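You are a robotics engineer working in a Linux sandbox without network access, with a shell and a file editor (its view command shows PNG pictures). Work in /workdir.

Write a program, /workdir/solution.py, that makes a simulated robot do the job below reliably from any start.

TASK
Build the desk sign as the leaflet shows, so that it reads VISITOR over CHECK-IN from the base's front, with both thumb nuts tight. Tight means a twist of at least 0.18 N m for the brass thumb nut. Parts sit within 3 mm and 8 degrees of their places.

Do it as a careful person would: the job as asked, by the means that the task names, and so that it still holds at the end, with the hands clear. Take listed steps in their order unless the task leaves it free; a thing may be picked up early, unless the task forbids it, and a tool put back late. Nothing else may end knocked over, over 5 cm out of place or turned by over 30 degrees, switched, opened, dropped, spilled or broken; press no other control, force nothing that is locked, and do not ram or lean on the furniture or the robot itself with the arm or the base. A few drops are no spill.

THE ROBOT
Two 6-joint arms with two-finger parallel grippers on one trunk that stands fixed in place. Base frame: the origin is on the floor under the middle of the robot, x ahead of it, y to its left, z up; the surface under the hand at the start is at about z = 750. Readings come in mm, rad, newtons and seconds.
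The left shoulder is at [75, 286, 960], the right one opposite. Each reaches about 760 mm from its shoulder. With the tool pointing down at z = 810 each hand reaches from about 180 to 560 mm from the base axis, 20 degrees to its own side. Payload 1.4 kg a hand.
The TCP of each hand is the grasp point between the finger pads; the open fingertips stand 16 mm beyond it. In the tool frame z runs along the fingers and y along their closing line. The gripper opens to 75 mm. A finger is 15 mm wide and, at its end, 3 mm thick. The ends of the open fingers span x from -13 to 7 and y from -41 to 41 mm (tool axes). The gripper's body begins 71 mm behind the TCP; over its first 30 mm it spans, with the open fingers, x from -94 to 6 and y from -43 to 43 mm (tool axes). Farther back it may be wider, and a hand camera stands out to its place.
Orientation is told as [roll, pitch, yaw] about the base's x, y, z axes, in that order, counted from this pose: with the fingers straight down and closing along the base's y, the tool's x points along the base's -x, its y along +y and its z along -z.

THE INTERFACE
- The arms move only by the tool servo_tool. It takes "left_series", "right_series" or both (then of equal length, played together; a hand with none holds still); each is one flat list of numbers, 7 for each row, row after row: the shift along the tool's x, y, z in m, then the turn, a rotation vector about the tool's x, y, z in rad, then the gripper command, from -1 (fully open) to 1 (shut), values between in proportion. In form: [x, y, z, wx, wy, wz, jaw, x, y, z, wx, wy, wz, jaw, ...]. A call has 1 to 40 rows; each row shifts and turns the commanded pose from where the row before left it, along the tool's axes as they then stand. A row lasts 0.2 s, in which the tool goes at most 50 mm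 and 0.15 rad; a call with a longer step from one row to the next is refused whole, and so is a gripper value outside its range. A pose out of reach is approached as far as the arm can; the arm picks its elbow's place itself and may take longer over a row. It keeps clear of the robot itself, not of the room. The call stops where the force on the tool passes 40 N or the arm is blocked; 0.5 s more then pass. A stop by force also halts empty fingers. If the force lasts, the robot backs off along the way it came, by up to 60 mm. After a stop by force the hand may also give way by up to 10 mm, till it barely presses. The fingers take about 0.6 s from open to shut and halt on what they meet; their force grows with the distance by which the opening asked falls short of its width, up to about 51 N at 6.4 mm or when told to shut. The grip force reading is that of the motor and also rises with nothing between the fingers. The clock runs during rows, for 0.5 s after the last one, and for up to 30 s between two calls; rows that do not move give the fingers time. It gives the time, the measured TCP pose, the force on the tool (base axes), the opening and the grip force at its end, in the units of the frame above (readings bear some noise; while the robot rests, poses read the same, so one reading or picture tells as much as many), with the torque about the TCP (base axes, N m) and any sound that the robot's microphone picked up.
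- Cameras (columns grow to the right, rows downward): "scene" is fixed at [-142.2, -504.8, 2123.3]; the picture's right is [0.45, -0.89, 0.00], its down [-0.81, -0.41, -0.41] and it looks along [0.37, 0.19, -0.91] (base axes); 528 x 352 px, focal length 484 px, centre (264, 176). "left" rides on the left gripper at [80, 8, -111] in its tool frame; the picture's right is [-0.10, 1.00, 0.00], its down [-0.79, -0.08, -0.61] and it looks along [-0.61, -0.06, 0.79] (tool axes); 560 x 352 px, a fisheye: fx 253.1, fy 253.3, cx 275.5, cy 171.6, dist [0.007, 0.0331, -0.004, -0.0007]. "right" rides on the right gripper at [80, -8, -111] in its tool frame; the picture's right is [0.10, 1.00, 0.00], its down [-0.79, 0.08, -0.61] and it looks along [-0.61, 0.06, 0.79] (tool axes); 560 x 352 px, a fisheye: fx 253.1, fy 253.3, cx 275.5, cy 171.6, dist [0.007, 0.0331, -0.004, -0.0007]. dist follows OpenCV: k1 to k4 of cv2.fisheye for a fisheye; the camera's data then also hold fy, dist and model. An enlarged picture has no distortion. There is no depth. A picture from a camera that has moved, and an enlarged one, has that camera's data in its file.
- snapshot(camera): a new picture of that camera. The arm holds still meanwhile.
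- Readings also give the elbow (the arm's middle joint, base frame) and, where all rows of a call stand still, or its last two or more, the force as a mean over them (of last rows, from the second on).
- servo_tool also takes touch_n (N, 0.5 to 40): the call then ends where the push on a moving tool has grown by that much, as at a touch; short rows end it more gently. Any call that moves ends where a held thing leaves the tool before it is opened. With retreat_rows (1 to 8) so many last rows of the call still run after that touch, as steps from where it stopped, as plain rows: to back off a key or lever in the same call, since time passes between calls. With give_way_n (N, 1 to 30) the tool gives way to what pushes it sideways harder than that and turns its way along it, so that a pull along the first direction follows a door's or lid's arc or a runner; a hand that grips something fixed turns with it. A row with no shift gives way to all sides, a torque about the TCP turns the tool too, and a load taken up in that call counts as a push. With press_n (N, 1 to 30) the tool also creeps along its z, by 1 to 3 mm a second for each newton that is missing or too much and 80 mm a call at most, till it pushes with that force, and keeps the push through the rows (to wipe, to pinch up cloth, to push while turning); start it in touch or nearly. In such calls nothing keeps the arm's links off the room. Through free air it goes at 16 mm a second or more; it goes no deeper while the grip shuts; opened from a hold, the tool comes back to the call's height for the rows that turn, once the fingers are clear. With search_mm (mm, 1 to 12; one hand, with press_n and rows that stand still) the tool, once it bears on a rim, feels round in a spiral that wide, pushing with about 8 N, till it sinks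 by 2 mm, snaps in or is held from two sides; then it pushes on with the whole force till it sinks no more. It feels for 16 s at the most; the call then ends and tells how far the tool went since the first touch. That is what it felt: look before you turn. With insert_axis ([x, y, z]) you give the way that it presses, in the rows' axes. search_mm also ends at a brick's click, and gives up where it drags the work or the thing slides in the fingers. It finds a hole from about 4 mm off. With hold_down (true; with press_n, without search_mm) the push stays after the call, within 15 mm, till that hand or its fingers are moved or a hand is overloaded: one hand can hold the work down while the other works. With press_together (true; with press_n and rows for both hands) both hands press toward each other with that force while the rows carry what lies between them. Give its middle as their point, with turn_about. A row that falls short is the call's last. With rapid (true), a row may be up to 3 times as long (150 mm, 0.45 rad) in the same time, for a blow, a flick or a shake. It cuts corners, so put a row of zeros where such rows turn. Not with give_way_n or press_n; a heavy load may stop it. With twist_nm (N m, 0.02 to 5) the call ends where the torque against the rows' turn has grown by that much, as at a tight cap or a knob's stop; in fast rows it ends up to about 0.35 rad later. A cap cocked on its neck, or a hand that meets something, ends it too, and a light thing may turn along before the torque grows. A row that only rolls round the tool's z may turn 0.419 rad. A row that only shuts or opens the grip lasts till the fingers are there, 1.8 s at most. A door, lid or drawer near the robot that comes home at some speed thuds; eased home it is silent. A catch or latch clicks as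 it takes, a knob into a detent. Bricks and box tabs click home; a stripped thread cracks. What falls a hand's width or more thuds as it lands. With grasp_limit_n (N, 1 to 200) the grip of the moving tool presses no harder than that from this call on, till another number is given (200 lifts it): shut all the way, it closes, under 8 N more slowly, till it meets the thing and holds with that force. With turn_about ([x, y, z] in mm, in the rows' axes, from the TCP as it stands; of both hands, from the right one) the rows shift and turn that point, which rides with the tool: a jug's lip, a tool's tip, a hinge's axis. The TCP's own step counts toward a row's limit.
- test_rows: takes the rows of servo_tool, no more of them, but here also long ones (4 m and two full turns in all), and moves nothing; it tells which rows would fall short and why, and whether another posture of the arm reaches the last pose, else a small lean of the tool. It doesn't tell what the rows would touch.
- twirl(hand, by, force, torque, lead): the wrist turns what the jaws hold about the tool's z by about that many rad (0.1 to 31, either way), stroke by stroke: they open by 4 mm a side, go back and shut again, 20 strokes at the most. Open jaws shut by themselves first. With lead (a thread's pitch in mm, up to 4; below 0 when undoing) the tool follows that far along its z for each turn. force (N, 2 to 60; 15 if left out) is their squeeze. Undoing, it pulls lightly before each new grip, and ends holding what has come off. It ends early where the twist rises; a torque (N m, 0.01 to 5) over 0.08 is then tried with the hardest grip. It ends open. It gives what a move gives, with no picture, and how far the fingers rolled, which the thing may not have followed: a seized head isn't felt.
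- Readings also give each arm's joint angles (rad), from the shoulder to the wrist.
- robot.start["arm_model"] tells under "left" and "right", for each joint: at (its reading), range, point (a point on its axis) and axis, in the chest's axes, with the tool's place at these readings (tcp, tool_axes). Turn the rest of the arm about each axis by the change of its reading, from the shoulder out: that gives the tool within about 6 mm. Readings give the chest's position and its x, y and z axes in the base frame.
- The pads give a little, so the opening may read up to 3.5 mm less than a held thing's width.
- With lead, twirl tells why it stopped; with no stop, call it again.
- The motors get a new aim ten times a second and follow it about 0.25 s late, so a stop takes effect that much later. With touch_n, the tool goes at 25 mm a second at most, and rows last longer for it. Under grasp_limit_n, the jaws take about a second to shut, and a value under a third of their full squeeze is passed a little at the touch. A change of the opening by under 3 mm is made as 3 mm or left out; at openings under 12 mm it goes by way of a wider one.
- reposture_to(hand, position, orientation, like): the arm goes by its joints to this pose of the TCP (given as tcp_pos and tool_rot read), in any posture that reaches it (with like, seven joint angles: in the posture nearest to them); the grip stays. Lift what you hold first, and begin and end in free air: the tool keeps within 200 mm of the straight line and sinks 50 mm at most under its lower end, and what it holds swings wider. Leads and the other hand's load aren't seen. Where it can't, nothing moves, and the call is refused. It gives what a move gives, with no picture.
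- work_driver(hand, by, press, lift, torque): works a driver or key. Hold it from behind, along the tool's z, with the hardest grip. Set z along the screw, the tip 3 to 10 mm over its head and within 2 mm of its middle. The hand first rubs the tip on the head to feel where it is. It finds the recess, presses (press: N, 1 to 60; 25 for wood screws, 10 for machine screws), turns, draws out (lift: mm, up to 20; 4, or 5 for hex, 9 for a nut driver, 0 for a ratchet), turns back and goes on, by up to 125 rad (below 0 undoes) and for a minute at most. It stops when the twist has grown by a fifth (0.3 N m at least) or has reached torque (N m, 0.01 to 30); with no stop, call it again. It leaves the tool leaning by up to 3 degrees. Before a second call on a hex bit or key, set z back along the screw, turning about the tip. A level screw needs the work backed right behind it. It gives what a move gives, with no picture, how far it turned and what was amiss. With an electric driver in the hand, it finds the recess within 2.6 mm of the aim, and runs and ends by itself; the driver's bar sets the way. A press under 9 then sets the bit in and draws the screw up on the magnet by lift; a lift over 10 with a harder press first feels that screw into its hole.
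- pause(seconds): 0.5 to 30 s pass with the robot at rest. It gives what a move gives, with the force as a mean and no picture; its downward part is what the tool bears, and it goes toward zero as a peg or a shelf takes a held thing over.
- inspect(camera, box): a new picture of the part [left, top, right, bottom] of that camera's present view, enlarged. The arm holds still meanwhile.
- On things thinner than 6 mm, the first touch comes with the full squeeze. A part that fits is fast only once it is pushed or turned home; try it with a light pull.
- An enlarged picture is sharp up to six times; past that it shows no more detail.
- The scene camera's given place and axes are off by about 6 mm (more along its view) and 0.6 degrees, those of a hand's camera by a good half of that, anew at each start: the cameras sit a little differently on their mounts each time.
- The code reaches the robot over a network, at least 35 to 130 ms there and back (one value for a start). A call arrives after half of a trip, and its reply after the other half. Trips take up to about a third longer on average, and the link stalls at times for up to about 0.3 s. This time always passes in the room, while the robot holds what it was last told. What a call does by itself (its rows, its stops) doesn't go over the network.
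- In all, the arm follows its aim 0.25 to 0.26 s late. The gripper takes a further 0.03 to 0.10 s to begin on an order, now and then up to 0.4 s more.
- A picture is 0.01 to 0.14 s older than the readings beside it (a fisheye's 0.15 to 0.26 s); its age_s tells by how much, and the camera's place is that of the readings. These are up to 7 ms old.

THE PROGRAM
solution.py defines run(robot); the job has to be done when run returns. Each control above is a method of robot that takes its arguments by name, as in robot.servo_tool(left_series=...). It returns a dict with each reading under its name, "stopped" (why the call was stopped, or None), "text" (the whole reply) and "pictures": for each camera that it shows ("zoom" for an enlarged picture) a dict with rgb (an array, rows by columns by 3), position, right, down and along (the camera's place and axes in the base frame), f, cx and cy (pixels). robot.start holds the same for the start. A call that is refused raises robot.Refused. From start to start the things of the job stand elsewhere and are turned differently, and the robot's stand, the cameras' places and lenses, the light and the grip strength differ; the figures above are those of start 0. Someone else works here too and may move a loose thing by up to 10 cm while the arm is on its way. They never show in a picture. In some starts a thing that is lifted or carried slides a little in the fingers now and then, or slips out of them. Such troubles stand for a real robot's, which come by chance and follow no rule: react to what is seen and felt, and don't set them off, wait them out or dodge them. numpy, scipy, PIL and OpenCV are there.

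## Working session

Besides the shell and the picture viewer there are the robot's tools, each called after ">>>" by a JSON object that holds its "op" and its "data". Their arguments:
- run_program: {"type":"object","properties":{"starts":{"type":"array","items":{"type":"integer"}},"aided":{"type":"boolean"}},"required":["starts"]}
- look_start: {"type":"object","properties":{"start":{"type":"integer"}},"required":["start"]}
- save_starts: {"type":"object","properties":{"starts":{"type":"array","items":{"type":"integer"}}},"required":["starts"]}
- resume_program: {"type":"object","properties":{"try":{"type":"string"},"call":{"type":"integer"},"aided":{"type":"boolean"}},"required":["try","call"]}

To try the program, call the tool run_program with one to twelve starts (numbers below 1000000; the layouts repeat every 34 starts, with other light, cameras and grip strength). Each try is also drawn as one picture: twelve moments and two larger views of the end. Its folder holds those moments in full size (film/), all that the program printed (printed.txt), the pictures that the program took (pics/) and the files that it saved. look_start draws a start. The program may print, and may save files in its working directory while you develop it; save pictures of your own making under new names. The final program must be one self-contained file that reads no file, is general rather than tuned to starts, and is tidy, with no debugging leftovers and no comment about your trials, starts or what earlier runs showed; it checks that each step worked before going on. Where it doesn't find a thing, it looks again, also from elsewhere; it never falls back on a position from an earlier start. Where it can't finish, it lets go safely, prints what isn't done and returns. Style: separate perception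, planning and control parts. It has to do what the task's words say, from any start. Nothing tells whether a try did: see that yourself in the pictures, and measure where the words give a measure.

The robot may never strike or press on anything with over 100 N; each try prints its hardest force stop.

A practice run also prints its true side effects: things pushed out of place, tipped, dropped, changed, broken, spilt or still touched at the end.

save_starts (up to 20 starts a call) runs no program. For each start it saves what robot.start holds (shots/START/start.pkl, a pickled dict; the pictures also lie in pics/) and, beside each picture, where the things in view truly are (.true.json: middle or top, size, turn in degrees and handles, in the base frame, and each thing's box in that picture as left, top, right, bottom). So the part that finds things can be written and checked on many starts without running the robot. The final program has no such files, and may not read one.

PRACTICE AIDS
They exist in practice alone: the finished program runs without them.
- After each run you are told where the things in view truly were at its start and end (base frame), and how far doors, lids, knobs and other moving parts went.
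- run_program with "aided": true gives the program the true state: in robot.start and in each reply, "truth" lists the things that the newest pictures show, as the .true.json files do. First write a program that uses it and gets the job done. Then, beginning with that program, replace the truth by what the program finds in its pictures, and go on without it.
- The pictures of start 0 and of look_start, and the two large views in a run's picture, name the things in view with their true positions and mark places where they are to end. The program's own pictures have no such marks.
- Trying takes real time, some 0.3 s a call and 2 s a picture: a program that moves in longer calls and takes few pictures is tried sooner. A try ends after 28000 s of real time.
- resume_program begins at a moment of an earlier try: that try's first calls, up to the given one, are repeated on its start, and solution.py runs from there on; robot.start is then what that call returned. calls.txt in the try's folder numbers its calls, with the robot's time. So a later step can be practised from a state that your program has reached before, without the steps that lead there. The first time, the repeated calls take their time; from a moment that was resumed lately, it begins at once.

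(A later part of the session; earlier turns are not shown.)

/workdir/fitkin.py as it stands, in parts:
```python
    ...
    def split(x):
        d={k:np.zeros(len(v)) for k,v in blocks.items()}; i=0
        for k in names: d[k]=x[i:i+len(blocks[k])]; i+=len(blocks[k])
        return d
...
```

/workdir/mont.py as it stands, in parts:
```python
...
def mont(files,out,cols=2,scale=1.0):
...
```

```bash
cd /workdir && cat fitkin.py && cat dev.py && cat campose.py && cat tr.py && cat mont.py
```

```text
from dev import *
from xl import *
import sys
def exp6(v): return T(Rot.from_rotvec(v[:3]).as_matrix(),v[3:])
def grav(c):
    a1=c[1]-np.pi/2; a2=c[1]+c[2]-BEND; a3=c[1]+c[2]+c[3]-np.pi/2
    return np.cos(a1),np.cos(a2),np.cos(a3)*np.cos(c[4]),np.sin(a3)*np.sin(c[4])
def run(run,use):
    O=[o for o in pickle.load(open(run+'/poses.pkl','rb')) if o['n']>90 and o['med']<.3]
    side='right'
    Xc=[inv(o['tcp'])@o['Mr'] for o in O]; X0=T(Rot.from_matrix([x[:3,:3] for x in Xc]).mean().as_matrix(),np.mean([x[:3,3] for x in Xc],0))
    for o in O:
        o['c']=ik(side,o['Mr']@inv(X0),-1); o['pre']=np.clip((ik(side,o['cmd'],-1)-o['c'])/.005,-1,1)
    blocks=dict(off=[.03]*6,cam=[.006]*3+[3]*3,base=[.01]*3+[3]*3,sag=[.02]*7,back=[.004]*6,gain=[.01]*6,tool=[.03]*3+[8]*3,sin=[.01]*12)
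    names=[k for k in blocks if k in use]; sd=np.concatenate([blocks[k] for k in names]+[[1]])
    def split(x):
        d={k:np.zeros(len(v)) for k,v in blocks.items()}; i=0
        for k in names: d[k]=x[i:i+len(blocks[k])]; i+=len(blocks[k])
        return d
    def model(d,o):
        c=o['c']; g=grav(c); s=d['sag']
        c=c+d['off']+d['back']*o['pre']+d['gain']*(c-[0,.4,1.4,1.2,0,0])+np.array([0,s[0]*g[0]+s[1]*g[1]+s[2]*g[2],s[3]*g[1]+s[4]*g[2],s[5]*g[2],s[6]*g[3],0])+d['sin'][:6]*np.sin(2*c)+d['sin'][6:]*np.cos(2*c)
        B=T(np.eye(3),(60,-300,960))
        return B@exp6(d['base'])@inv(B)@fk(side,c)@exp6(d['tool'])@X0@exp6(d['cam'])
    def res(x):
        d=split(x*sd); out=[]
        for o in O:
            M=model(d,o); P,tg,N=o['obs']; out.append(((proj_c(o['intr'],(P-M[:3,3])@M[:3,:3])-tg)*N).sum(1)+x[-1])
        return np.concatenate(out+[x*1.5])
    s=least_squares(res,np.zeros(len(sd)),loss='soft_l1',f_scale=.5,max_nfev=15); d=split(s.x*sd)
    E=[]
    for o in O:
        if o['sd'][3:6].max()<1.6:
            e=inv(o['M']@inv(X0))@model(d,o)@inv(X0); E.append(np.r_[np.degrees(Rot.from_matrix(e[:3,:3]).as_rotvec()),e[:3,3]])
    print(use,'med',np.median(abs(s.fun)).round(3),'cost',round(s.cost),'rms',np.sqrt(np.mean(np.square(E),0)).round(2))
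    return d
if __name__=='__main__':
    for use in ['off cam','off cam back','off cam back sag','off cam back sag base','off cam back sag base gain','off cam back sag base gain sin']:
        d=run(sys.argv[1],use)
        if use in('off cam back sag','off cam back sag base gain'):
          for k,v in d.items():
            if k in use: print('   ',k,np.r_[np.degrees(v[:3]),v[3:]].round(2) if k in('cam','base','tool') else np.degrees(v).round(2))
import json,pickle,numpy as np,cv2
from scipy.spatial.transform import Rotation as Rot
from scipy.optimize import least_squares
def camR(p):
    R=np.array([p['right'],p['down'],p['along']],float).T
    u,_,vt=np.linalg.svd(R); return u@vt
def proj_c(p,X):
    if p.get('model')=='fisheye':
        r=np.hypot(X[...,0],X[...,1]); th=np.arctan2(r,X[...,2]); k=p['dist']; t2=th*th
        d=th*(1+t2*(k[0]+t2*(k[1]+t2*(k[2]+t2*k[3]))))/np.maximum(r,1e-9)
        return np.stack([p['f']*X[...,0]*d+p['cx'],p['fy']*X[...,1]*d+p['cy']],-1)
    return np.stack([p['f']*X[...,0]/X[...,2]+p['cx'],p.get('fy',p['f'])*X[...,1]/X[...,2]+p['cy']],-1)
def corners(t):
    s=np.array(t['size'])/2; C=np.array([[a,b,c] for a in(-1,1) for b in(-1,1) for c in(-1,1)])*s
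    return Rot.from_euler('z',t['yaw'],degrees=True).apply(C)+t['centre']
def pose_from_boxes(p,things):
    ts=[t for t in things if 'box' in t and 'tile' in t['name'] and t['tilt']==0]
    C=np.array([corners(t) for t in ts]); B=np.array([t['box'] for t in ts],float)
    R0=camR(p); p0=np.array(p['position'])
    def res(x):
        R=Rot.from_rotvec(x[:3]).as_matrix()@R0
        uv=proj_c(p,(C-p0-x[3:6])@R)
        return (np.concatenate([uv.min(1),uv.max(1)],1)-B+[-x[6],-x[6],x[7],x[7]]).ravel()
    s=least_squares(res,np.zeros(8),loss='soft_l1',f_scale=3,x_scale=[.01]*3+[5]*3+[1,1])
    s=least_squares(res,s.x,loss='cauchy',f_scale=.5,x_scale=[.01]*3+[5]*3+[1,1])
    return s.x,res(s.x),len(ts)
from dev import *
from scipy import ndimage as ni
import xl
def blue(rgb):
    f=cv2.GaussianBlur(rgb.astype(np.float32),(0,0),.6)+6
    b=np.log(f[...,2]/f[...,0]); g=f.mean(2); m=g>np.percentile(g,60)
    return b-np.median(b[m])
EDG=[(a,b) for a in range(3) for b in range(a+1,3)]
def sil(M,size,eye,step=4):
    h=np.array(size)/2; e=M[:3,:3].T@(eye-M[:3,3]); P=[];D=[]
    for a,b in EDG:
        c=3-a-b
        for sa in(-1,1):
            for sb in(-1,1):
                if (sa*e[a]>h[a])!=(sb*e[b]>h[b]):
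                    n=max(2,int(2*h[c]/step)); p=np.zeros((n,3)); p[:,a]=sa*h[a]; p[:,b]=sb*h[b]; p[:,c]=np.linspace(-h[c]+2.5,h[c]-2.5,n)
                    d=np.zeros((n,3)); d[:,c]=1; P.append(p); D.append(d)
    P=np.concatenate(P); D=np.concatenate(D)
    return P@M[:3,:3].T+M[:3,3],D@M[:3,:3].T
def campose(p,things):
    ts=[t for t in things if 'tile' in t['name'] and t['tilt']==0]
    Ms=[xl.T(xl.rz(np.radians(t['yaw'])),t['centre']) for t in ts]; C=np.array([t['centre'] for t in ts])
    B=blue(p['rgb']); m=(B>.5).astype(np.uint8); m=cv2.morphologyEx(m,cv2.MORPH_CLOSE,np.ones((3,3)))
    m=ni.binary_fill_holes(m).astype(np.uint8)
    n,lab,st,cen=cv2.connectedComponentsWithStats(m); cen=cen[1:][st[1:,4]>40]
    R0=camR(p); p0=np.array(p['position'])
    def pr(x,P): return proj_c(p,(P-p0-x[3:])@(Rot.from_rotvec(x[:3]).as_matrix()@R0))
    best=None; rng=np.random.default_rng(0)
    for k in range(25):
        x=np.r_[rng.normal(0,.035,3)*(k>0),0,0,0]
        for sc in (15,8,4,3):
            uv=pr(x,C); d=np.linalg.norm(uv[:,None]-cen,axis=2); j=d.argmin(1); ok=d.min(1)<sc*2
            if ok.sum()<3: break
            x=least_squares(lambda x:np.r_[(pr(x,C[ok])-cen[j[ok]]).ravel()/2,x[:3]/.05,x[3:]/10],x,x_scale=[.01]*3+[5]*3,max_nfev=5).x
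        d=np.linalg.norm(pr(x,C)[:,None]-cen,axis=2).min(1); s=np.exp(-d**2/18).sum()
        if best is None or s>best[0]: best=s,x
        if s>6: break
    x=best[1]; img=p['rgb'].astype(np.float32)
    for rad in (4,3,2,2):
        S=[sil(M,(30,13,48),p0+x[3:]) for M in Ms]; P=np.concatenate([s[0] for s in S]); D=np.concatenate([s[1] for s in S]); cc=np.concatenate([[c]*len(s[0]) for c,s in zip(C,S)])
        uv=pr(x,P); t=pr(x,P+D)-uv; N=np.stack([t[:,1],-t[:,0]],1)/np.linalg.norm(t,axis=1)[:,None]; N*=np.sign(((uv-pr(x,cc))*N).sum(1))[:,None]
        s=np.arange(-rad-2,rad+2.01,.25); G=(uv[:,None]+s[None,:,None]*N[:,None]).astype(np.float32)-.5
        b=cv2.remap(B,G[...,0],G[...,1],cv2.INTER_LINEAR,borderValue=np.nan); I=cv2.remap(img,G[...,0],G[...,1],cv2.INTER_CUBIC).mean(2)
        g=ni.gaussian_filter1d(I,2,axis=1,order=1); sc=g*(np.roll(b,6,1)>.45)*(np.roll(b,-8,1)<.35); sc[:,:8]=0; sc[:,-8:]=0
        k=sc.argmax(1).clip(1,len(s)-2); i=np.arange(len(k)); ok=(sc[i,k]>2)&np.isfinite(b).all(1)
        a,bb,c=g[i,k-1],g[i,k],g[i,k+1]; o=s[k]+.25*np.clip(.5*(a-c)/np.minimum(a-2*bb+c,-1e-6),-1,1)
        tg=uv+o[:,None]*N
        f=lambda x:np.r_[((pr(x[:6],P[ok])-tg[ok])*N[ok]).sum(1)+x[6],x[:3]/.1,x[3:6]/30]
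        so=least_squares(f,np.r_[x,0],loss='cauchy',f_scale=.5,x_scale=[.01]*3+[5]*3+[1]); x=so.x[:6]
    cov=np.linalg.inv(so.jac.T@so.jac)
    p["obs"]=(P[ok],tg[ok],N[ok])
    return xl.T(Rot.from_rotvec(x[:3]).as_matrix()@R0,p0+x[3:]),ok.sum(),np.median(abs(so.fun[:-6])),np.sqrt(np.diag(cov)),so.x[6]
if __name__=='__main__':
    import sys
    np.set_printoptions(precision=1,suppress=True,linewidth=200)
    d=pickle.load(open(sys.argv[1]+'/data.pkl','rb')); out=[]
    for p in d['pics']:
        M,n,med,sd,bias=campose(p,p['truth']); Mr=xl.T(camR(p),p['position']); tcp=xl.read(p['reading'],p['side'])
        E=M@xl.inv(Mr); et=(E@tcp)[:3,3]-tcp[:3,3]; w=Rot.from_matrix(E[:3,:3]).as_rotvec()
        out.append(dict(obs=p["obs"],intr={k:p[k] for k in ("f","fy","cx","cy","dist","model")},force=p["reading"][p["side"]+"_wrist_force"],M=M,Mr=Mr,tcp=tcp,q=xl.canon(p['side'],p['reading'][p['side']+'_joint angles']),n=n,med=med,sd=sd,tag=p['tag'],cmd=p['cmd']))
        if len(sys.argv)>2 and p['tag']!='rand': print(p['tag'],n,round(med,2),round(bias,2),round(sd[3:6].max(),1),'rot',np.degrees(w),'tcp',et,'toolrot',np.degrees(tcp[:3,:3].T@w))
    pickle.dump(out,open(sys.argv[1]+'/poses.pkl','wb'))
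import json,glob,pickle
def truth(s):
    out=[]
    for c in ['scene','left','right']:
        d=json.load(open(f'shots/{s}/pics/000_{c}.true.json'))
        for t in d['things']:
            if not any(o['name']==t['name'] and o['centre']==t['centre'] for o in out): out.append(t)
    return out
if __name__=='__main__':
  for s in range(34):
    T=truth(s); d=pickle.load(open(f'shots/{s}/start.pkl','rb'))
    print(s,len(T),'L',d['left_tcp_pos'],'R',d['right_tcp_pos'],'cam',d['pictures']['scene']['position'],d['pictures']['scene']['f'])
    print('    ',' '.join(f"{t['name'].replace('letter ','').replace(' tile','').replace(' rail','R')}({t['centre'][0]:.0f},{t['centre'][1]:.0f},{t['centre'][2]:.0f}|{t['yaw']:.0f}{'|T'+str(t['tilt']) if t['tilt'] else ''})" for t in T))
import sys,cv2,numpy as np
def mont(files,out,cols=2,scale=1.0):
    ims=[cv2.imread(f) if isinstance(f,str) else f for f in files]
    if scale!=1: ims=[cv2.resize(i,None,fx=scale,fy=scale,interpolation=cv2.INTER_CUBIC) for i in ims]
    h=max(i.shape[0] for i in ims); w=max(i.shape[1] for i in ims)
    rows=(len(ims)+cols-1)//cols
    M=np.zeros((rows*h,cols*w,3),np.uint8)
    for k,i in enumerate(ims):
        M[k//cols*h:k//cols*h+i.shape[0],k%cols*w:k%cols*w+i.shape[1]]=i
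    cv2.imwrite(out,M)
if __name__=='__main__':
    mont(sys.argv[4:],sys.argv[1],int(sys.argv[2]),float(sys.argv[3]))
```

>>> {"op": "run_program", "data": {"starts": [12,13,14,15,16,17,18,19,20,21,22]}}

```text
start 12: the program ran to its end; ended at 67 s after 48 calls; force stops 0; side effects: none; picture: runs/008_start12/film.png
truly, at the start (base frame, mm): slotted rail middle [466.0, -185.0, 771.0], turned -89.0 degrees; top rail middle [404.0, -185.0, 769.0], turned -89.0 degrees; letter c tile middle [300.0, 1.0, 774.0], turned -154.0 degrees; letter h tile middle [349.0, -500.0, 779.0], turned -90.0 degrees; letter e tile middle [555.0, 165.0, 774.0], turned -61.0 degrees; letter c tile middle [304.0, -390.0, 765.0], turned 166.0 degrees; letter k tile middle [512.0, -452.0, 774.0], turned -115.0 degrees; dash tile middle [196.0, -182.0, 774.0], turned -77.0 degrees; letter i tile middle [331.0, 123.0, 779.0], turned -87.0 degrees; letter n tile middle [153.0, -471.0, 774.0], turned -104.0 degrees; letter v tile middle [198.0, -27.0, 774.0], turned -79.0 degrees; letter i tile middle [424.0, -552.0, 779.0], turned -90.0 degrees; letter s tile middle [403.0, 178.0, 779.0], turned -87.0 degrees; letter i tile middle [237.0, -668.0, 774.0], turned 89.0 degrees; letter t tile middle [245.0, -173.0, 774.0], turned -74.0 degrees; letter o tile middle [525.0, -556.0, 774.0], turned 87.0 degrees
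truly, at the end (base frame, mm): slotted rail middle [466.0, -185.0, 771.0], turned -89.0 degrees; top rail middle [404.0, -185.0, 769.0], turned -89.0 degrees; letter c tile middle [300.0, 1.0, 774.0], turned -154.0 degrees; letter h tile middle [349.0, -500.0, 779.0], turned -90.0 degrees; letter e tile middle [555.0, 165.0, 774.0], turned -61.0 degrees; letter c tile middle [304.0, -390.0, 765.0], turned 166.0 degrees; letter k tile middle [512.0, -452.0, 774.0], turned -115.0 degrees; dash tile middle [196.0, -182.0, 774.0], turned -77.0 degrees; letter i tile middle [331.0, 123.0, 779.0], turned -87.0 degrees; letter n tile middle [153.0, -471.0, 774.0], turned -104.0 degrees; letter v tile middle [198.0, -27.0, 774.0], turned -79.0 degrees; letter i tile middle [424.0, -552.0, 779.0], turned -90.0 degrees; letter s tile middle [403.0, 178.0, 779.0], turned -87.0 degrees; letter i tile middle [237.0, -668.0, 774.0], turned 89.0 degrees; letter t tile middle [245.0, -173.0, 774.0], turned -74.0 degrees; letter o tile middle [525.0, -556.0, 774.0], turned 87.0 degrees

start 13: the program ran to its end; ended at 68 s after 48 calls; force stops 0; side effects: none; picture: runs/008_start13/film.png
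truly, at the start (base frame, mm): slotted rail middle [516.0, -150.0, 771.0], turned -90.0 degrees; top rail middle [454.0, -150.0, 769.0], turned -90.0 degrees; letter c tile middle [263.0, 228.0, 774.0], turned 31.0 degrees; letter h tile middle [399.0, -450.0, 779.0], turned -90.0 degrees; letter e tile middle [540.0, 207.0, 774.0], turned 120.0 degrees; letter c tile middle [262.0, -288.0, 774.0], turned -91.0 degrees; letter k tile middle [590.0, -536.0, 774.0], turned -99.0 degrees; dash tile middle [418.0, 273.0, 774.0], turned -40.0 degrees; letter i tile middle [400.0, 150.0, 779.0], turned -90.0 degrees; letter n tile middle [399.0, -398.0, 779.0], turned -90.0 degrees; letter v tile middle [270.0, -24.0, 774.0], turned 25.0 degrees; letter i tile middle [474.0, -502.0, 779.0], turned -90.0 degrees; letter s tile middle [475.0, 202.0, 779.0], turned -90.0 degrees; letter i tile middle [231.0, -437.0, 774.0], turned -170.0 degrees; letter t tile middle [268.0, -80.0, 774.0], turned -41.0 degrees; letter o tile middle [646.0, -373.0, 774.0], turned 32.0 degrees
truly, at the end (base frame, mm): slotted rail middle [516.0, -150.0, 771.0], turned -90.0 degrees; top rail middle [454.0, -150.0, 769.0], turned -90.0 degrees; letter c tile middle [263.0, 228.0, 774.0], turned 31.0 degrees; letter h tile middle [399.0, -450.0, 779.0], turned -90.0 degrees; letter e tile middle [540.0, 207.0, 774.0], turned 120.0 degrees; letter c tile middle [262.0, -288.0, 774.0], turned -91.0 degrees; letter k tile middle [590.0, -536.0, 774.0], turned -99.0 degrees; dash tile middle [418.0, 273.0, 774.0], turned -40.0 degrees; letter i tile middle [400.0, 150.0, 779.0], turned -90.0 degrees; letter n tile middle [399.0, -398.0, 779.0], turned -90.0 degrees; letter v tile middle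 [270.0, -24.0, 774.0], turned 25.0 degrees; letter i tile middle [474.0, -502.0, 779.0], turned -90.0 degrees; letter s tile middle [475.0, 202.0, 779.0], turned -90.0 degrees; letter i tile middle [231.0, -437.0, 774.0], turned -170.0 degrees; letter t tile middle [268.0, -80.0, 774.0], turned -41.0 degrees; letter o tile middle [646.0, -373.0, 774.0], turned 32.0 degrees

start 14: the program ran to its end; ended at 67 s after 48 calls; force stops 0; side effects: none; picture: runs/008_start14/film.png
truly, at the start (base frame, mm): slotted rail middle [466.0, -250.0, 771.0], turned -89.0 degrees; top rail middle [404.0, -250.0, 769.0], turned -89.0 degrees; letter c tile middle [350.0, 102.0, 779.0], turned -90.0 degrees; letter h tile middle [349.0, -550.0, 779.0], turned -90.0 degrees; letter e tile middle [492.0, 15.0, 774.0], turned -125.0 degrees; letter c tile middle [149.0, -537.0, 774.0], turned 145.0 degrees; letter k tile middle [458.0, -669.0, 774.0], turned 153.0 degrees; dash tile middle [206.0, 134.0, 774.0], turned -123.0 degrees; letter i tile middle [350.0, 50.0, 779.0], turned -90.0 degrees; letter n tile middle [179.0, -488.0, 774.0], turned -15.0 degrees; letter v tile middle [268.0, 215.0, 774.0], turned 91.0 degrees; letter i tile middle [424.0, -602.0, 779.0], turned -90.0 degrees; letter s tile middle [425.0, 102.0, 779.0], turned -90.0 degrees; letter i tile middle [203.0, -248.0, 774.0], turned 0.0 degrees; letter t tile middle [308.0, 204.0, 774.0], turned -129.0 degrees; letter o tile middle [494.0, -620.0, 774.0], turned 142.0 degrees
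truly, at the end (base frame, mm): slotted rail middle [466.0, -250.0, 771.0], turned -89.0 degrees; top rail middle [404.0, -250.0, 769.0], turned -89.0 degrees; letter c tile middle [350.0, 102.0, 779.0], turned -90.0 degrees; letter h tile middle [349.0, -550.0, 779.0], turned -90.0 degrees; letter e tile middle [492.0, 15.0, 774.0], turned -125.0 degrees; letter c tile middle [149.0, -537.0, 774.0], turned 145.0 degrees; letter k tile middle [458.0, -669.0, 774.0], turned 153.0 degrees; dash tile middle [206.0, 134.0, 774.0], turned -123.0 degrees; letter i tile middle [350.0, 50.0, 779.0], turned -90.0 degrees; letter n tile middle [179.0, -488.0, 774.0], turned -15.0 degrees; letter v tile middle [268.0, 215.0, 774.0], turned 91.0 degrees; letter i tile middle [424.0, -602.0, 779.0], turned -90.0 degrees; letter s tile middle [425.0, 102.0, 779.0], turned -90.0 degrees; letter i tile middle [203.0, -248.0, 774.0], turned 0.0 degrees; letter t tile middle [308.0, 204.0, 774.0], turned -129.0 degrees; letter o tile middle [494.0, -620.0, 774.0], turned 142.0 degrees

start 15: the program ran to its end; ended at 68 s after 48 calls; force stops 0; side effects: none; picture: runs/008_start15/film.png
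truly, at the start (base frame, mm): slotted rail middle [466.0, -150.0, 771.0], turned -90.0 degrees; top rail middle [404.0, -150.0, 769.0], turned -90.0 degrees; letter c tile middle [350.0, 202.0, 779.0], turned -90.0 degrees; letter h tile middle [349.0, -450.0, 779.0], turned -90.0 degrees; letter e tile middle [544.0, 281.0, 774.0], turned 146.0 degrees; letter c tile middle [196.0, -354.0, 756.0], turned -116.0 degrees; letter k tile middle [410.0, -348.0, 774.0], turned 29.0 degrees; dash tile middle [308.0, 303.0, 774.0], turned -4.0 degrees; letter i tile middle [350.0, 150.0, 779.0], turned -90.0 degrees; letter n tile middle [349.0, -398.0, 779.0], turned -90.0 degrees; letter v tile middle [199.0, 57.0, 774.0], turned -25.0 degrees; letter i tile middle [424.0, -502.0, 779.0], turned -90.0 degrees; letter s tile middle [425.0, 202.0, 779.0], turned -90.0 degrees; letter i tile middle [280.0, -600.0, 774.0], turned -98.0 degrees; letter t tile middle [350.0, 98.0, 779.0], turned -90.0 degrees; letter o tile middle [485.0, -367.0, 774.0], turned -167.0 degrees
truly, at the end (base frame, mm): slotted rail middle [466.0, -150.0, 771.0], turned -90.0 degrees; top rail middle [404.0, -150.0, 769.0], turned -90.0 degrees; letter c tile middle [350.0, 202.0, 779.0], turned -90.0 degrees; letter h tile middle [349.0, -450.0, 779.0], turned -90.0 degrees; letter e tile middle [544.0, 281.0, 774.0], turned 146.0 degrees; letter c tile middle [196.0, -354.0, 756.0], turned -116.0 degrees; letter k tile middle [410.0, -348.0, 774.0], turned 29.0 degrees; dash tile middle [308.0, 303.0, 774.0], turned -4.0 degrees; letter i tile middle [350.0, 150.0, 779.0], turned -90.0 degrees; letter n tile middle [349.0, -398.0, 779.0], turned -90.0 degrees; letter v tile middle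 [199.0, 57.0, 774.0], turned -25.0 degrees; letter i tile middle [424.0, -502.0, 779.0], turned -90.0 degrees; letter s tile middle [425.0, 202.0, 779.0], turned -90.0 degrees; letter i tile middle [280.0, -600.0, 774.0], turned -98.0 degrees; letter t tile middle [350.0, 98.0, 779.0], turned -90.0 degrees; letter o tile middle [485.0, -367.0, 774.0], turned -167.0 degrees

start 16: the program ran to its end; ended at 64 s after 48 calls; force stops 0; side effects: none; picture: runs/008_start16/film.png
truly, at the start (base frame, mm): slotted rail middle [515.0, -99.0, 771.0], turned -88.0 degrees; top rail middle [453.0, -101.0, 769.0], turned -88.0 degrees; letter c tile middle [221.0, 26.0, 774.0], turned -47.0 degrees; letter h tile middle [399.0, -400.0, 779.0], turned -90.0 degrees; letter e tile middle [532.0, 303.0, 774.0], turned -177.0 degrees; letter c tile middle [376.0, -299.0, 774.0], turned 158.0 degrees; letter k tile middle [601.0, -399.0, 774.0], turned 94.0 degrees; dash tile middle [378.0, 343.0, 774.0], turned -83.0 degrees; letter i tile middle [400.0, 200.0, 779.0], turned -90.0 degrees; letter n tile middle [199.0, -501.0, 774.0], turned 153.0 degrees; letter v tile middle [258.0, -53.0, 774.0], turned -14.0 degrees; letter i tile middle [474.0, -452.0, 779.0], turned -90.0 degrees; letter s tile middle [475.0, 252.0, 779.0], turned -90.0 degrees; letter i tile middle [413.0, -510.0, 774.0], turned -146.0 degrees; letter t tile middle [400.0, 148.0, 779.0], turned -90.0 degrees; letter o tile middle [629.0, -486.0, 774.0], turned 0.0 degrees
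truly, at the end (base frame, mm): slotted rail middle [515.0, -99.0, 771.0], turned -88.0 degrees; top rail middle [453.0, -101.0, 769.0], turned -88.0 degrees; letter c tile middle [221.0, 26.0, 774.0], turned -47.0 degrees; letter h tile middle [399.0, -400.0, 779.0], turned -90.0 degrees; letter e tile middle [532.0, 303.0, 774.0], turned -177.0 degrees; letter c tile middle [376.0, -299.0, 774.0], turned 158.0 degrees; letter k tile middle [601.0, -399.0, 774.0], turned 94.0 degrees; dash tile middle [378.0, 343.0, 774.0], turned -83.0 degrees; letter i tile middle [400.0, 200.0, 779.0], turned -90.0 degrees; letter n tile middle [199.0, -501.0, 774.0], turned 153.0 degrees; letter v tile middle [258.0, -53.0, 774.0], turned -14.0 degrees; letter i tile middle [474.0, -452.0, 779.0], turned -90.0 degrees; letter s tile middle [475.0, 252.0, 779.0], turned -90.0 degrees; letter i tile middle [413.0, -510.0, 774.0], turned -146.0 degrees; letter t tile middle [400.0, 148.0, 779.0], turned -90.0 degrees; letter o tile middle [629.0, -486.0, 774.0], turned 0.0 degrees

start 17: the program ran to its end; ended at 64 s after 48 calls; force stops 0; side effects: none; picture: runs/008_start17/film.png
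truly, at the start (base frame, mm): slotted rail middle [516.0, -155.0, 771.0], turned -90.0 degrees; top rail middle [454.0, -155.0, 769.0], turned -90.0 degrees; letter c tile middle [342.0, 279.0, 774.0], turned 128.0 degrees; letter h tile middle [396.0, -459.0, 779.0], turned -92.0 degrees; letter e tile middle [616.0, 206.0, 774.0], turned -140.0 degrees; letter c tile middle [358.0, -629.0, 774.0], turned 0.0 degrees; letter k tile middle [528.0, -366.0, 774.0], turned -92.0 degrees; dash tile middle [327.0, 327.0, 774.0], turned 125.0 degrees; letter i tile middle [400.0, 150.0, 779.0], turned -90.0 degrees; letter n tile middle [254.0, -611.0, 774.0], turned 69.0 degrees; letter v tile middle [210.0, -71.0, 774.0], turned 105.0 degrees; letter i tile middle [470.0, -513.0, 779.0], turned -92.0 degrees; letter s tile middle [475.0, 202.0, 779.0], turned -90.0 degrees; letter i tile middle [216.0, -548.0, 774.0], turned -149.0 degrees; letter t tile middle [400.0, 98.0, 779.0], turned -90.0 degrees; letter o tile middle [564.0, -498.0, 774.0], turned 7.0 degrees
truly, at the end (base frame, mm): slotted rail middle [516.0, -155.0, 771.0], turned -90.0 degrees; top rail middle [454.0, -155.0, 769.0], turned -90.0 degrees; letter c tile middle [342.0, 279.0, 774.0], turned 128.0 degrees; letter h tile middle [396.0, -459.0, 779.0], turned -92.0 degrees; letter e tile middle [616.0, 206.0, 774.0], turned -140.0 degrees; letter c tile middle [358.0, -629.0, 774.0], turned 0.0 degrees; letter k tile middle [528.0, -366.0, 774.0], turned -92.0 degrees; dash tile middle [327.0, 327.0, 774.0], turned 125.0 degrees; letter i tile middle [400.0, 150.0, 779.0], turned -90.0 degrees; letter n tile middle [254.0, -611.0, 774.0], turned 69.0 degrees; letter v tile middle [210.0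, -71.0, 774.0], turned 105.0 degrees; letter i tile middle [470.0, -513.0, 779.0], turned -92.0 degrees; letter s tile middle [475.0, 202.0, 779.0], turned -90.0 degrees; letter i tile middle [216.0, -548.0, 774.0], turned -149.0 degrees; letter t tile middle [400.0, 98.0, 779.0], turned -90.0 degrees; letter o tile middle [564.0, -498.0, 774.0], turned 7.0 degrees

start 18: the program ran to its end; ended at 68 s after 48 calls; force stops 0; side effects: none; picture: runs/008_start18/film.png
truly, at the start (base frame, mm): slotted rail middle [565.0, -199.0, 771.0], turned -87.0 degrees; top rail middle [503.0, -202.0, 769.0], turned -87.0 degrees; letter c tile middle [450.0, 152.0, 779.0], turned -90.0 degrees; letter h tile middle [449.0, -500.0, 779.0], turned -90.0 degrees; letter e tile middle [495.0, 228.0, 774.0], turned -21.0 degrees; letter c tile middle [302.0, -526.0, 774.0], turned 168.0 degrees; letter k tile middle [610.0, -558.0, 774.0], turned 89.0 degrees; dash tile middle [340.0, -211.0, 774.0], turned 96.0 degrees; letter i tile middle [450.0, 100.0, 779.0], turned -90.0 degrees; letter n tile middle [283.0, -329.0, 774.0], turned 40.0 degrees; letter v tile middle [333.0, 48.0, 774.0], turned 158.0 degrees; letter i tile middle [524.0, -552.0, 779.0], turned -90.0 degrees; letter s tile middle [525.0, 152.0, 779.0], turned -90.0 degrees; letter i tile middle [441.0, -400.0, 774.0], turned 177.0 degrees; letter t tile middle [304.0, -55.0, 774.0], turned 100.0 degrees; letter o tile middle [674.0, -580.0, 774.0], turned -95.0 degrees
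truly, at the end (base frame, mm): slotted rail middle [565.0, -199.0, 771.0], turned -87.0 degrees; top rail middle [503.0, -202.0, 769.0], turned -87.0 degrees; letter c tile middle [450.0, 152.0, 779.0], turned -90.0 degrees; letter h tile middle [449.0, -500.0, 779.0], turned -90.0 degrees; letter e tile middle [495.0, 228.0, 774.0], turned -21.0 degrees; letter c tile middle [302.0, -526.0, 774.0], turned 168.0 degrees; letter k tile middle [610.0, -558.0, 774.0], turned 89.0 degrees; dash tile middle [340.0, -211.0, 774.0], turned 96.0 degrees; letter i tile middle [450.0, 100.0, 779.0], turned -90.0 degrees; letter n tile middle [283.0, -329.0, 774.0], turned 40.0 degrees; letter v tile middle [333.0, 48.0, 774.0], turned 158.0 degrees; letter i tile middle [524.0, -552.0, 779.0], turned -90.0 degrees; letter s tile middle [525.0, 152.0, 779.0], turned -90.0 degrees; letter i tile middle [441.0, -400.0, 774.0], turned 177.0 degrees; letter t tile middle [304.0, -55.0, 774.0], turned 100.0 degrees; letter o tile middle [674.0, -580.0, 774.0], turned -95.0 degrees

start 19: the program ran to its end; ended at 64 s after 48 calls; force stops 0; side effects: none; picture: runs/008_start19/film.png
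truly, at the start (base frame, mm): slotted rail middle [466.0, -150.0, 771.0], turned -90.0 degrees; top rail middle [404.0, -150.0, 769.0], turned -90.0 degrees; letter c tile middle [192.0, 124.0, 756.0], turned -99.0 degrees; letter h tile middle [329.0, -437.0, 779.0], turned -92.0 degrees; letter e tile middle [472.0, 86.0, 774.0], turned -146.0 degrees; letter c tile middle [229.0, -198.0, 774.0], turned 126.0 degrees; letter k tile middle [558.0, -459.0, 774.0], turned -125.0 degrees; dash tile middle [204.0, 81.0, 774.0], turned -155.0 degrees; letter i tile middle [350.0, 150.0, 779.0], turned -90.0 degrees; letter n tile middle [317.0, -600.0, 774.0], turned 163.0 degrees; letter v tile middle [294.0, 275.0, 774.0], turned -169.0 degrees; letter i tile middle [402.0, -491.0, 779.0], turned -92.0 degrees; letter s tile middle [425.0, 202.0, 779.0], turned -90.0 degrees; letter i tile middle [159.0, -489.0, 774.0], turned -104.0 degrees; letter t tile middle [251.0, 307.0, 774.0], turned 70.0 degrees; letter o tile middle [473.0, -349.0, 774.0], turned 153.0 degrees
truly, at the end (base frame, mm): slotted rail middle [466.0, -150.0, 771.0], turned -90.0 degrees; top rail middle [404.0, -150.0, 769.0], turned -90.0 degrees; letter c tile middle [192.0, 124.0, 756.0], turned -99.0 degrees; letter h tile middle [329.0, -437.0, 779.0], turned -92.0 degrees; letter e tile middle [472.0, 86.0, 774.0], turned -146.0 degrees; letter c tile middle [229.0, -198.0, 774.0], turned 126.0 degrees; letter k tile middle [558.0, -459.0, 774.0], turned -125.0 degrees; dash tile middle [204.0, 81.0, 774.0], turned -155.0 degrees; letter i tile middle [350.0, 150.0, 779.0], turned -90.0 degrees; letter n tile middle [317.0, -600.0, 774.0], turned 163.0 degrees; letter v tile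 middle [294.0, 275.0, 774.0], turned -169.0 degrees; letter i tile middle [402.0, -491.0, 779.0], turned -92.0 degrees; letter s tile middle [425.0, 202.0, 779.0], turned -90.0 degrees; letter i tile middle [159.0, -489.0, 774.0], turned -104.0 degrees; letter t tile middle [251.0, 307.0, 774.0], turned 70.0 degrees; letter o tile middle [473.0, -349.0, 774.0], turned 153.0 degrees

start 20: the program ran to its end; ended at 65 s after 48 calls; force stops 0; side effects: none; picture: runs/008_start20/film.png
truly, at the start (base frame, mm): slotted rail middle [516.0, -146.0, 771.0], turned -93.0 degrees; top rail middle [454.0, -143.0, 769.0], turned -93.0 degrees; letter c tile middle [405.0, 267.0, 774.0], turned 22.0 degrees; letter h tile middle [399.0, -450.0, 779.0], turned -90.0 degrees; letter e tile middle [618.0, 128.0, 774.0], turned -145.0 degrees; letter c tile middle [210.0, -446.0, 774.0], turned -178.0 degrees; letter k tile middle [550.0, -518.0, 774.0], turned -162.0 degrees; dash tile middle [237.0, 233.0, 774.0], turned 49.0 degrees; letter i tile middle [400.0, 150.0, 779.0], turned -90.0 degrees; letter n tile middle [243.0, -208.0, 774.0], turned 121.0 degrees; letter v tile middle [196.0, 1.0, 774.0], turned -49.0 degrees; letter i tile middle [474.0, -502.0, 779.0], turned -90.0 degrees; letter s tile middle [475.0, 202.0, 779.0], turned -90.0 degrees; letter i tile middle [414.0, -352.0, 774.0], turned -32.0 degrees; letter t tile middle [209.0, -119.0, 774.0], turned 46.0 degrees; letter o tile middle [512.0, -341.0, 774.0], turned 174.0 degrees
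truly, at the end (base frame, mm): slotted rail middle [516.0, -146.0, 771.0], turned -93.0 degrees; top rail middle [454.0, -143.0, 769.0], turned -93.0 degrees; letter c tile middle [405.0, 267.0, 774.0], turned 22.0 degrees; letter h tile middle [399.0, -450.0, 779.0], turned -90.0 degrees; letter e tile middle [618.0, 128.0, 774.0], turned -145.0 degrees; letter c tile middle [210.0, -446.0, 774.0], turned -178.0 degrees; letter k tile middle [550.0, -518.0, 774.0], turned -162.0 degrees; dash tile middle [237.0, 233.0, 774.0], turned 49.0 degrees; letter i tile middle [400.0, 150.0, 779.0], turned -90.0 degrees; letter n tile middle [243.0, -208.0, 774.0], turned 121.0 degrees; letter v tile middle [196.0, 1.0, 774.0], turned -49.0 degrees; letter i tile middle [474.0, -502.0, 779.0], turned -90.0 degrees; letter s tile middle [475.0, 202.0, 779.0], turned -90.0 degrees; letter i tile middle [414.0, -352.0, 774.0], turned -32.0 degrees; letter t tile middle [209.0, -119.0, 774.0], turned 46.0 degrees; letter o tile middle [512.0, -341.0, 774.0], turned 174.0 degrees

start 21: the program ran to its end; ended at 65 s after 48 calls; force stops 0; side effects: none; picture: runs/008_start21/film.png
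truly, at the start (base frame, mm): slotted rail middle [516.0, -250.0, 771.0], turned -90.0 degrees; top rail middle [454.0, -250.0, 769.0], turned -90.0 degrees; letter c tile middle [238.0, 49.0, 774.0], turned -110.0 degrees; letter h tile middle [399.0, -550.0, 779.0], turned -90.0 degrees; letter e tile middle [555.0, 18.0, 774.0], turned 93.0 degrees; letter c tile middle [241.0, -478.0, 774.0], turned 131.0 degrees; letter k tile middle [651.0, -496.0, 774.0], turned -14.0 degrees; dash tile middle [264.0, -8.0, 774.0], turned 39.0 degrees; letter i tile middle [400.0, 50.0, 779.0], turned -90.0 degrees; letter n tile middle [399.0, -498.0, 779.0], turned -90.0 degrees; letter v tile middle [220.0, 117.0, 774.0], turned -160.0 degrees; letter i tile middle [474.0, -602.0, 779.0], turned -90.0 degrees; letter s tile middle [475.0, 102.0, 779.0], turned -90.0 degrees; letter i tile middle [225.0, -542.0, 774.0], turned 77.0 degrees; letter t tile middle [237.0, -300.0, 774.0], turned -98.0 degrees; letter o tile middle [420.0, -663.0, 774.0], turned 79.0 degrees
truly, at the end (base frame, mm): slotted rail middle [516.0, -250.0, 771.0], turned -90.0 degrees; top rail middle [454.0, -250.0, 769.0], turned -90.0 degrees; letter c tile middle [238.0, 49.0, 774.0], turned -110.0 degrees; letter h tile middle [399.0, -550.0, 779.0], turned -90.0 degrees; letter e tile middle [555.0, 18.0, 774.0], turned 93.0 degrees; letter c tile middle [241.0, -478.0, 774.0], turned 131.0 degrees; letter k tile middle [651.0, -496.0, 774.0], turned -14.0 degrees; dash tile middle [264.0, -8.0, 774.0], turned 39.0 degrees; letter i tile middle [400.0, 50.0, 779.0], turned -90.0 degrees; letter n tile middle [399.0, -498.0, 779.0], turned -90.0 degrees; letter v tile middle [220.0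, 117.0, 774.0], turned -160.0 degrees; letter i tile middle [474.0, -602.0, 779.0], turned -90.0 degrees; letter s tile middle [475.0, 102.0, 779.0], turned -90.0 degrees; letter i tile middle [225.0, -542.0, 774.0], turned 77.0 degrees; letter t tile middle [237.0, -300.0, 774.0], turned -98.0 degrees; letter o tile middle [420.0, -663.0, 774.0], turned 79.0 degrees

start 22: the program ran to its end; ended at 68 s after 48 calls; force stops 0; side effects: none; picture: runs/008_start22/film.png
truly, at the start (base frame, mm): slotted rail middle [566.0, -229.0, 771.0], turned -93.0 degrees; top rail middle [504.0, -227.0, 769.0], turned -93.0 degrees; letter c tile middle [276.0, -77.0, 774.0], turned -92.0 degrees; letter h tile middle [449.0, -500.0, 779.0], turned -90.0 degrees; letter e tile middle [546.0, 217.0, 774.0], turned 180.0 degrees; letter c tile middle [272.0, -227.0, 774.0], turned -85.0 degrees; letter k tile middle [591.0, -557.0, 774.0], turned 161.0 degrees; dash tile middle [267.0, -10.0, 774.0], turned -167.0 degrees; letter i tile middle [450.0, 100.0, 779.0], turned -90.0 degrees; letter n tile middle [469.0, -646.0, 774.0], turned 8.0 degrees; letter v tile middle [423.0, 216.0, 774.0], turned 70.0 degrees; letter i tile middle [524.0, -552.0, 779.0], turned -90.0 degrees; letter s tile middle [525.0, 152.0, 779.0], turned -90.0 degrees; letter i tile middle [448.0, -402.0, 774.0], turned 14.0 degrees; letter t tile middle [253.0, 133.0, 774.0], turned 99.0 degrees; letter o tile middle [563.0, -612.0, 774.0], turned -137.0 degrees
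truly, at the end (base frame, mm): slotted rail middle [566.0, -229.0, 771.0], turned -93.0 degrees; top rail middle [504.0, -227.0, 769.0], turned -93.0 degrees; letter c tile middle [276.0, -77.0, 774.0], turned -92.0 degrees; letter h tile middle [449.0, -500.0, 779.0], turned -90.0 degrees; letter e tile middle [546.0, 217.0, 774.0], turned 180.0 degrees; letter c tile middle [272.0, -227.0, 774.0], turned -85.0 degrees; letter k tile middle [591.0, -557.0, 774.0], turned 161.0 degrees; dash tile middle [267.0, -10.0, 774.0], turned -167.0 degrees; letter i tile middle [450.0, 100.0, 779.0], turned -90.0 degrees; letter n tile middle [469.0, -646.0, 774.0], turned 8.0 degrees; letter v tile middle [423.0, 216.0, 774.0], turned 70.0 degrees; letter i tile middle [524.0, -552.0, 779.0], turned -90.0 degrees; letter s tile middle [525.0, 152.0, 779.0], turned -90.0 degrees; letter i tile middle [448.0, -402.0, 774.0], turned 14.0 degrees; letter t tile middle [253.0, 133.0, 774.0], turned 99.0 degrees; letter o tile middle [563.0, -612.0, 774.0], turned -137.0 degrees
```

View /workdir/start0/pics/000_scene.png

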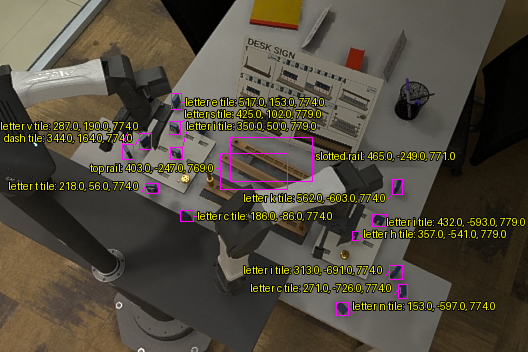

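```bash
cd /workdir && cat > sv.py <<'EOF'
import pickle,glob,numpy as np,cv2
def load(s):
    f=sorted(glob.glob(f'/workdir/runs/00[78]_start{s}/data.pkl'))[-1]
    return pickle.load(open(f,'rb'))
if __name__=='__main__':
    import sys
    from mont import mont
    d=load(int(sys.argv[1])); tags=sys.argv[2].split(',')
    mont([p['rgb'][...,::-1] for t in tags for p in d['pics'] if p['tag']==t],'v/a.png',int(sys.argv[3]),float(sys.argv[4]))
EOF
python sv.py 15 R0,R3,R4,R9,R10,R11,L3,L4,L6 3 1
```

```text
(no output)
```

View /workdir/v/a.png

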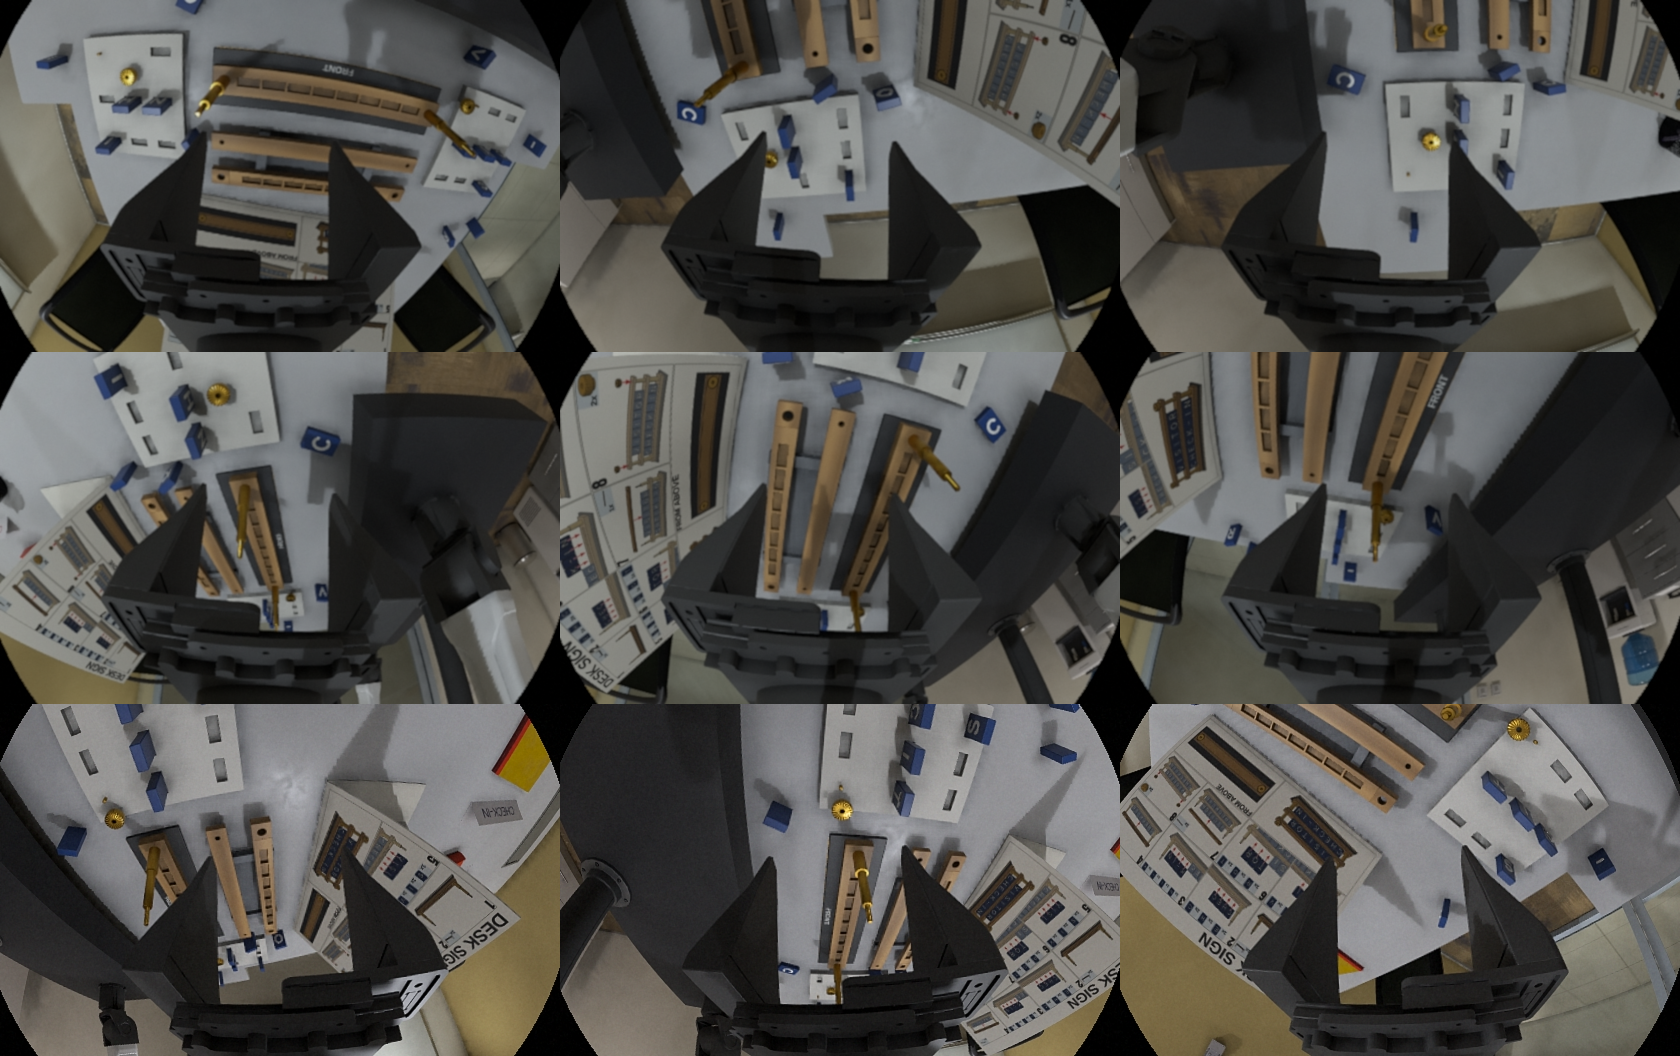

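```bash
cd /workdir && ls runs runs/006_start5 runs/006_start5/pics | head -80; python - <<'EOF'
import pickle
d=pickle.load(open('/workdir/runs/006_start5/data.pkl','rb'))
print([(i,p['tag'],p['rgb'].shape[:2],round(p['f'])) for i,p in enumerate(d['pics'])])
d=pickle.load(open('/workdir/runs/006_start12/data.pkl','rb'))
print([(i,p['tag'],p['rgb'].shape[:2],round(p['f'])) for i,p in enumerate(d['pics'])])
print(d['pics'][0].keys()); print(d['pics'][0]['reading'].keys())
EOF
```

```text
runs:
003_start0
004_start0
005_start3
005_start5
006_start12
006_start5
007_start0
007_start1
007_start10
007_start11
007_start2
007_start3
007_start4
007_start5
007_start6
007_start7
007_start8
007_start9
008_start12
008_start13
008_start14
008_start15
008_start16
008_start17
008_start18
008_start19
008_start20
008_start21
008_start22

runs/006_start5:
calls.txt
data.pkl
film
film.png
pics
printed.txt
solution.py

runs/006_start5/pics:
000_left.json
000_left.png
000_right.json
000_right.png
000_scene.json
000_scene.png
003_zoom.json
003_zoom.png
006_zoom.json
006_zoom.png
008_zoom.json
008_zoom.png
010_zoom.json
010_zoom.png
014_right.json
014_right.png
015_zoom.json
015_zoom.png
016_zoom.json
016_zoom.png
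017_zoom.json
017_zoom.png
019_right.json
019_right.png
020_zoom.json
020_zoom.png
021_zoom.json
021_zoom.png
022_zoom.json
022_zoom.png
023_zoom.json
023_zoom.png
026_right.json
026_right.png
027_zoom.json
027_zoom.png
028_zoom.json
028_zoom.png
029_zoom.json
[(0, 'grip75', (560, 560), 623), (1, 'grip30', (560, 560), 623), (2, 'grip13', (560, 560), 623), (3, 'grip0', (560, 560), 623), (4, 'full', (352, 560), 253), (5, 'z', (560, 560), 771), (6, 'z', (560, 560), 740), (7, 'z', (560, 560), 547), (8, 'full', (352, 560), 253), (9, 'z', (560, 560), 525), (10, 'z', (560, 560), 767), (11, 'z', (560, 560), 754), (12, 'z', (560, 560), 517), (13, 'full', (352, 560), 253), (14, 'z', (560, 560), 807), (15, 'z', (560, 560), 906), (16, 'z', (560, 560), 952), (17, 'full', (352, 560), 253), (18, 'z', (560, 560), 790), (19, 'z', (560, 560), 844), (20, 'z', (560, 560), 939), (21, 'full', (352, 560), 253), (22, 'z', (560, 560), 926), (23, 'z', (560, 560), 796), (24, 'z', (560, 560), 761)]
[(0, 'side', (352, 528), 2672), (1, 'side', (352, 528), 2674), (2, 'side', (352, 528), 2672), (3, 'side', (352, 528), 2674), (4, 'hand', (352, 528), 1023), (5, 'hand', (352, 528), 1023), (6, 'hand', (352, 528), 1023)]
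dict_keys(['position', 'right', 'down', 'along', 'f', 'cx', 'cy', 'age_s', 'rgb', 'side', 'tag', 'truth', 'reading', 'cmd'])
dict_keys(['stopped', 't', 'left_tcp_pos', 'left_tool_rot', 'left_wrist_force', 'left_moment', 'left_finger_gap', 'left_grasp_force', 'left_joint angles', 'left_elbow', 'right_tcp_pos', 'right_tool_rot', 'right_wrist_force', 'right_moment', 'right_finger_gap', 'right_grasp_force', 'right_joint angles', 'right_elbow', 'chest position', 'chest axes', 'arm_model'])
```

```bash
cd /workdir && python - <<'EOF'
import pickle
from mont import mont
d=pickle.load(open('/workdir/runs/006_start5/data.pkl','rb'))
mont([d['pics'][i]['rgb'][...,::-1] for i in (0,2,5,9,10,15)],'v/a.png',3,1)
EOF
```

```text
(no output)
```

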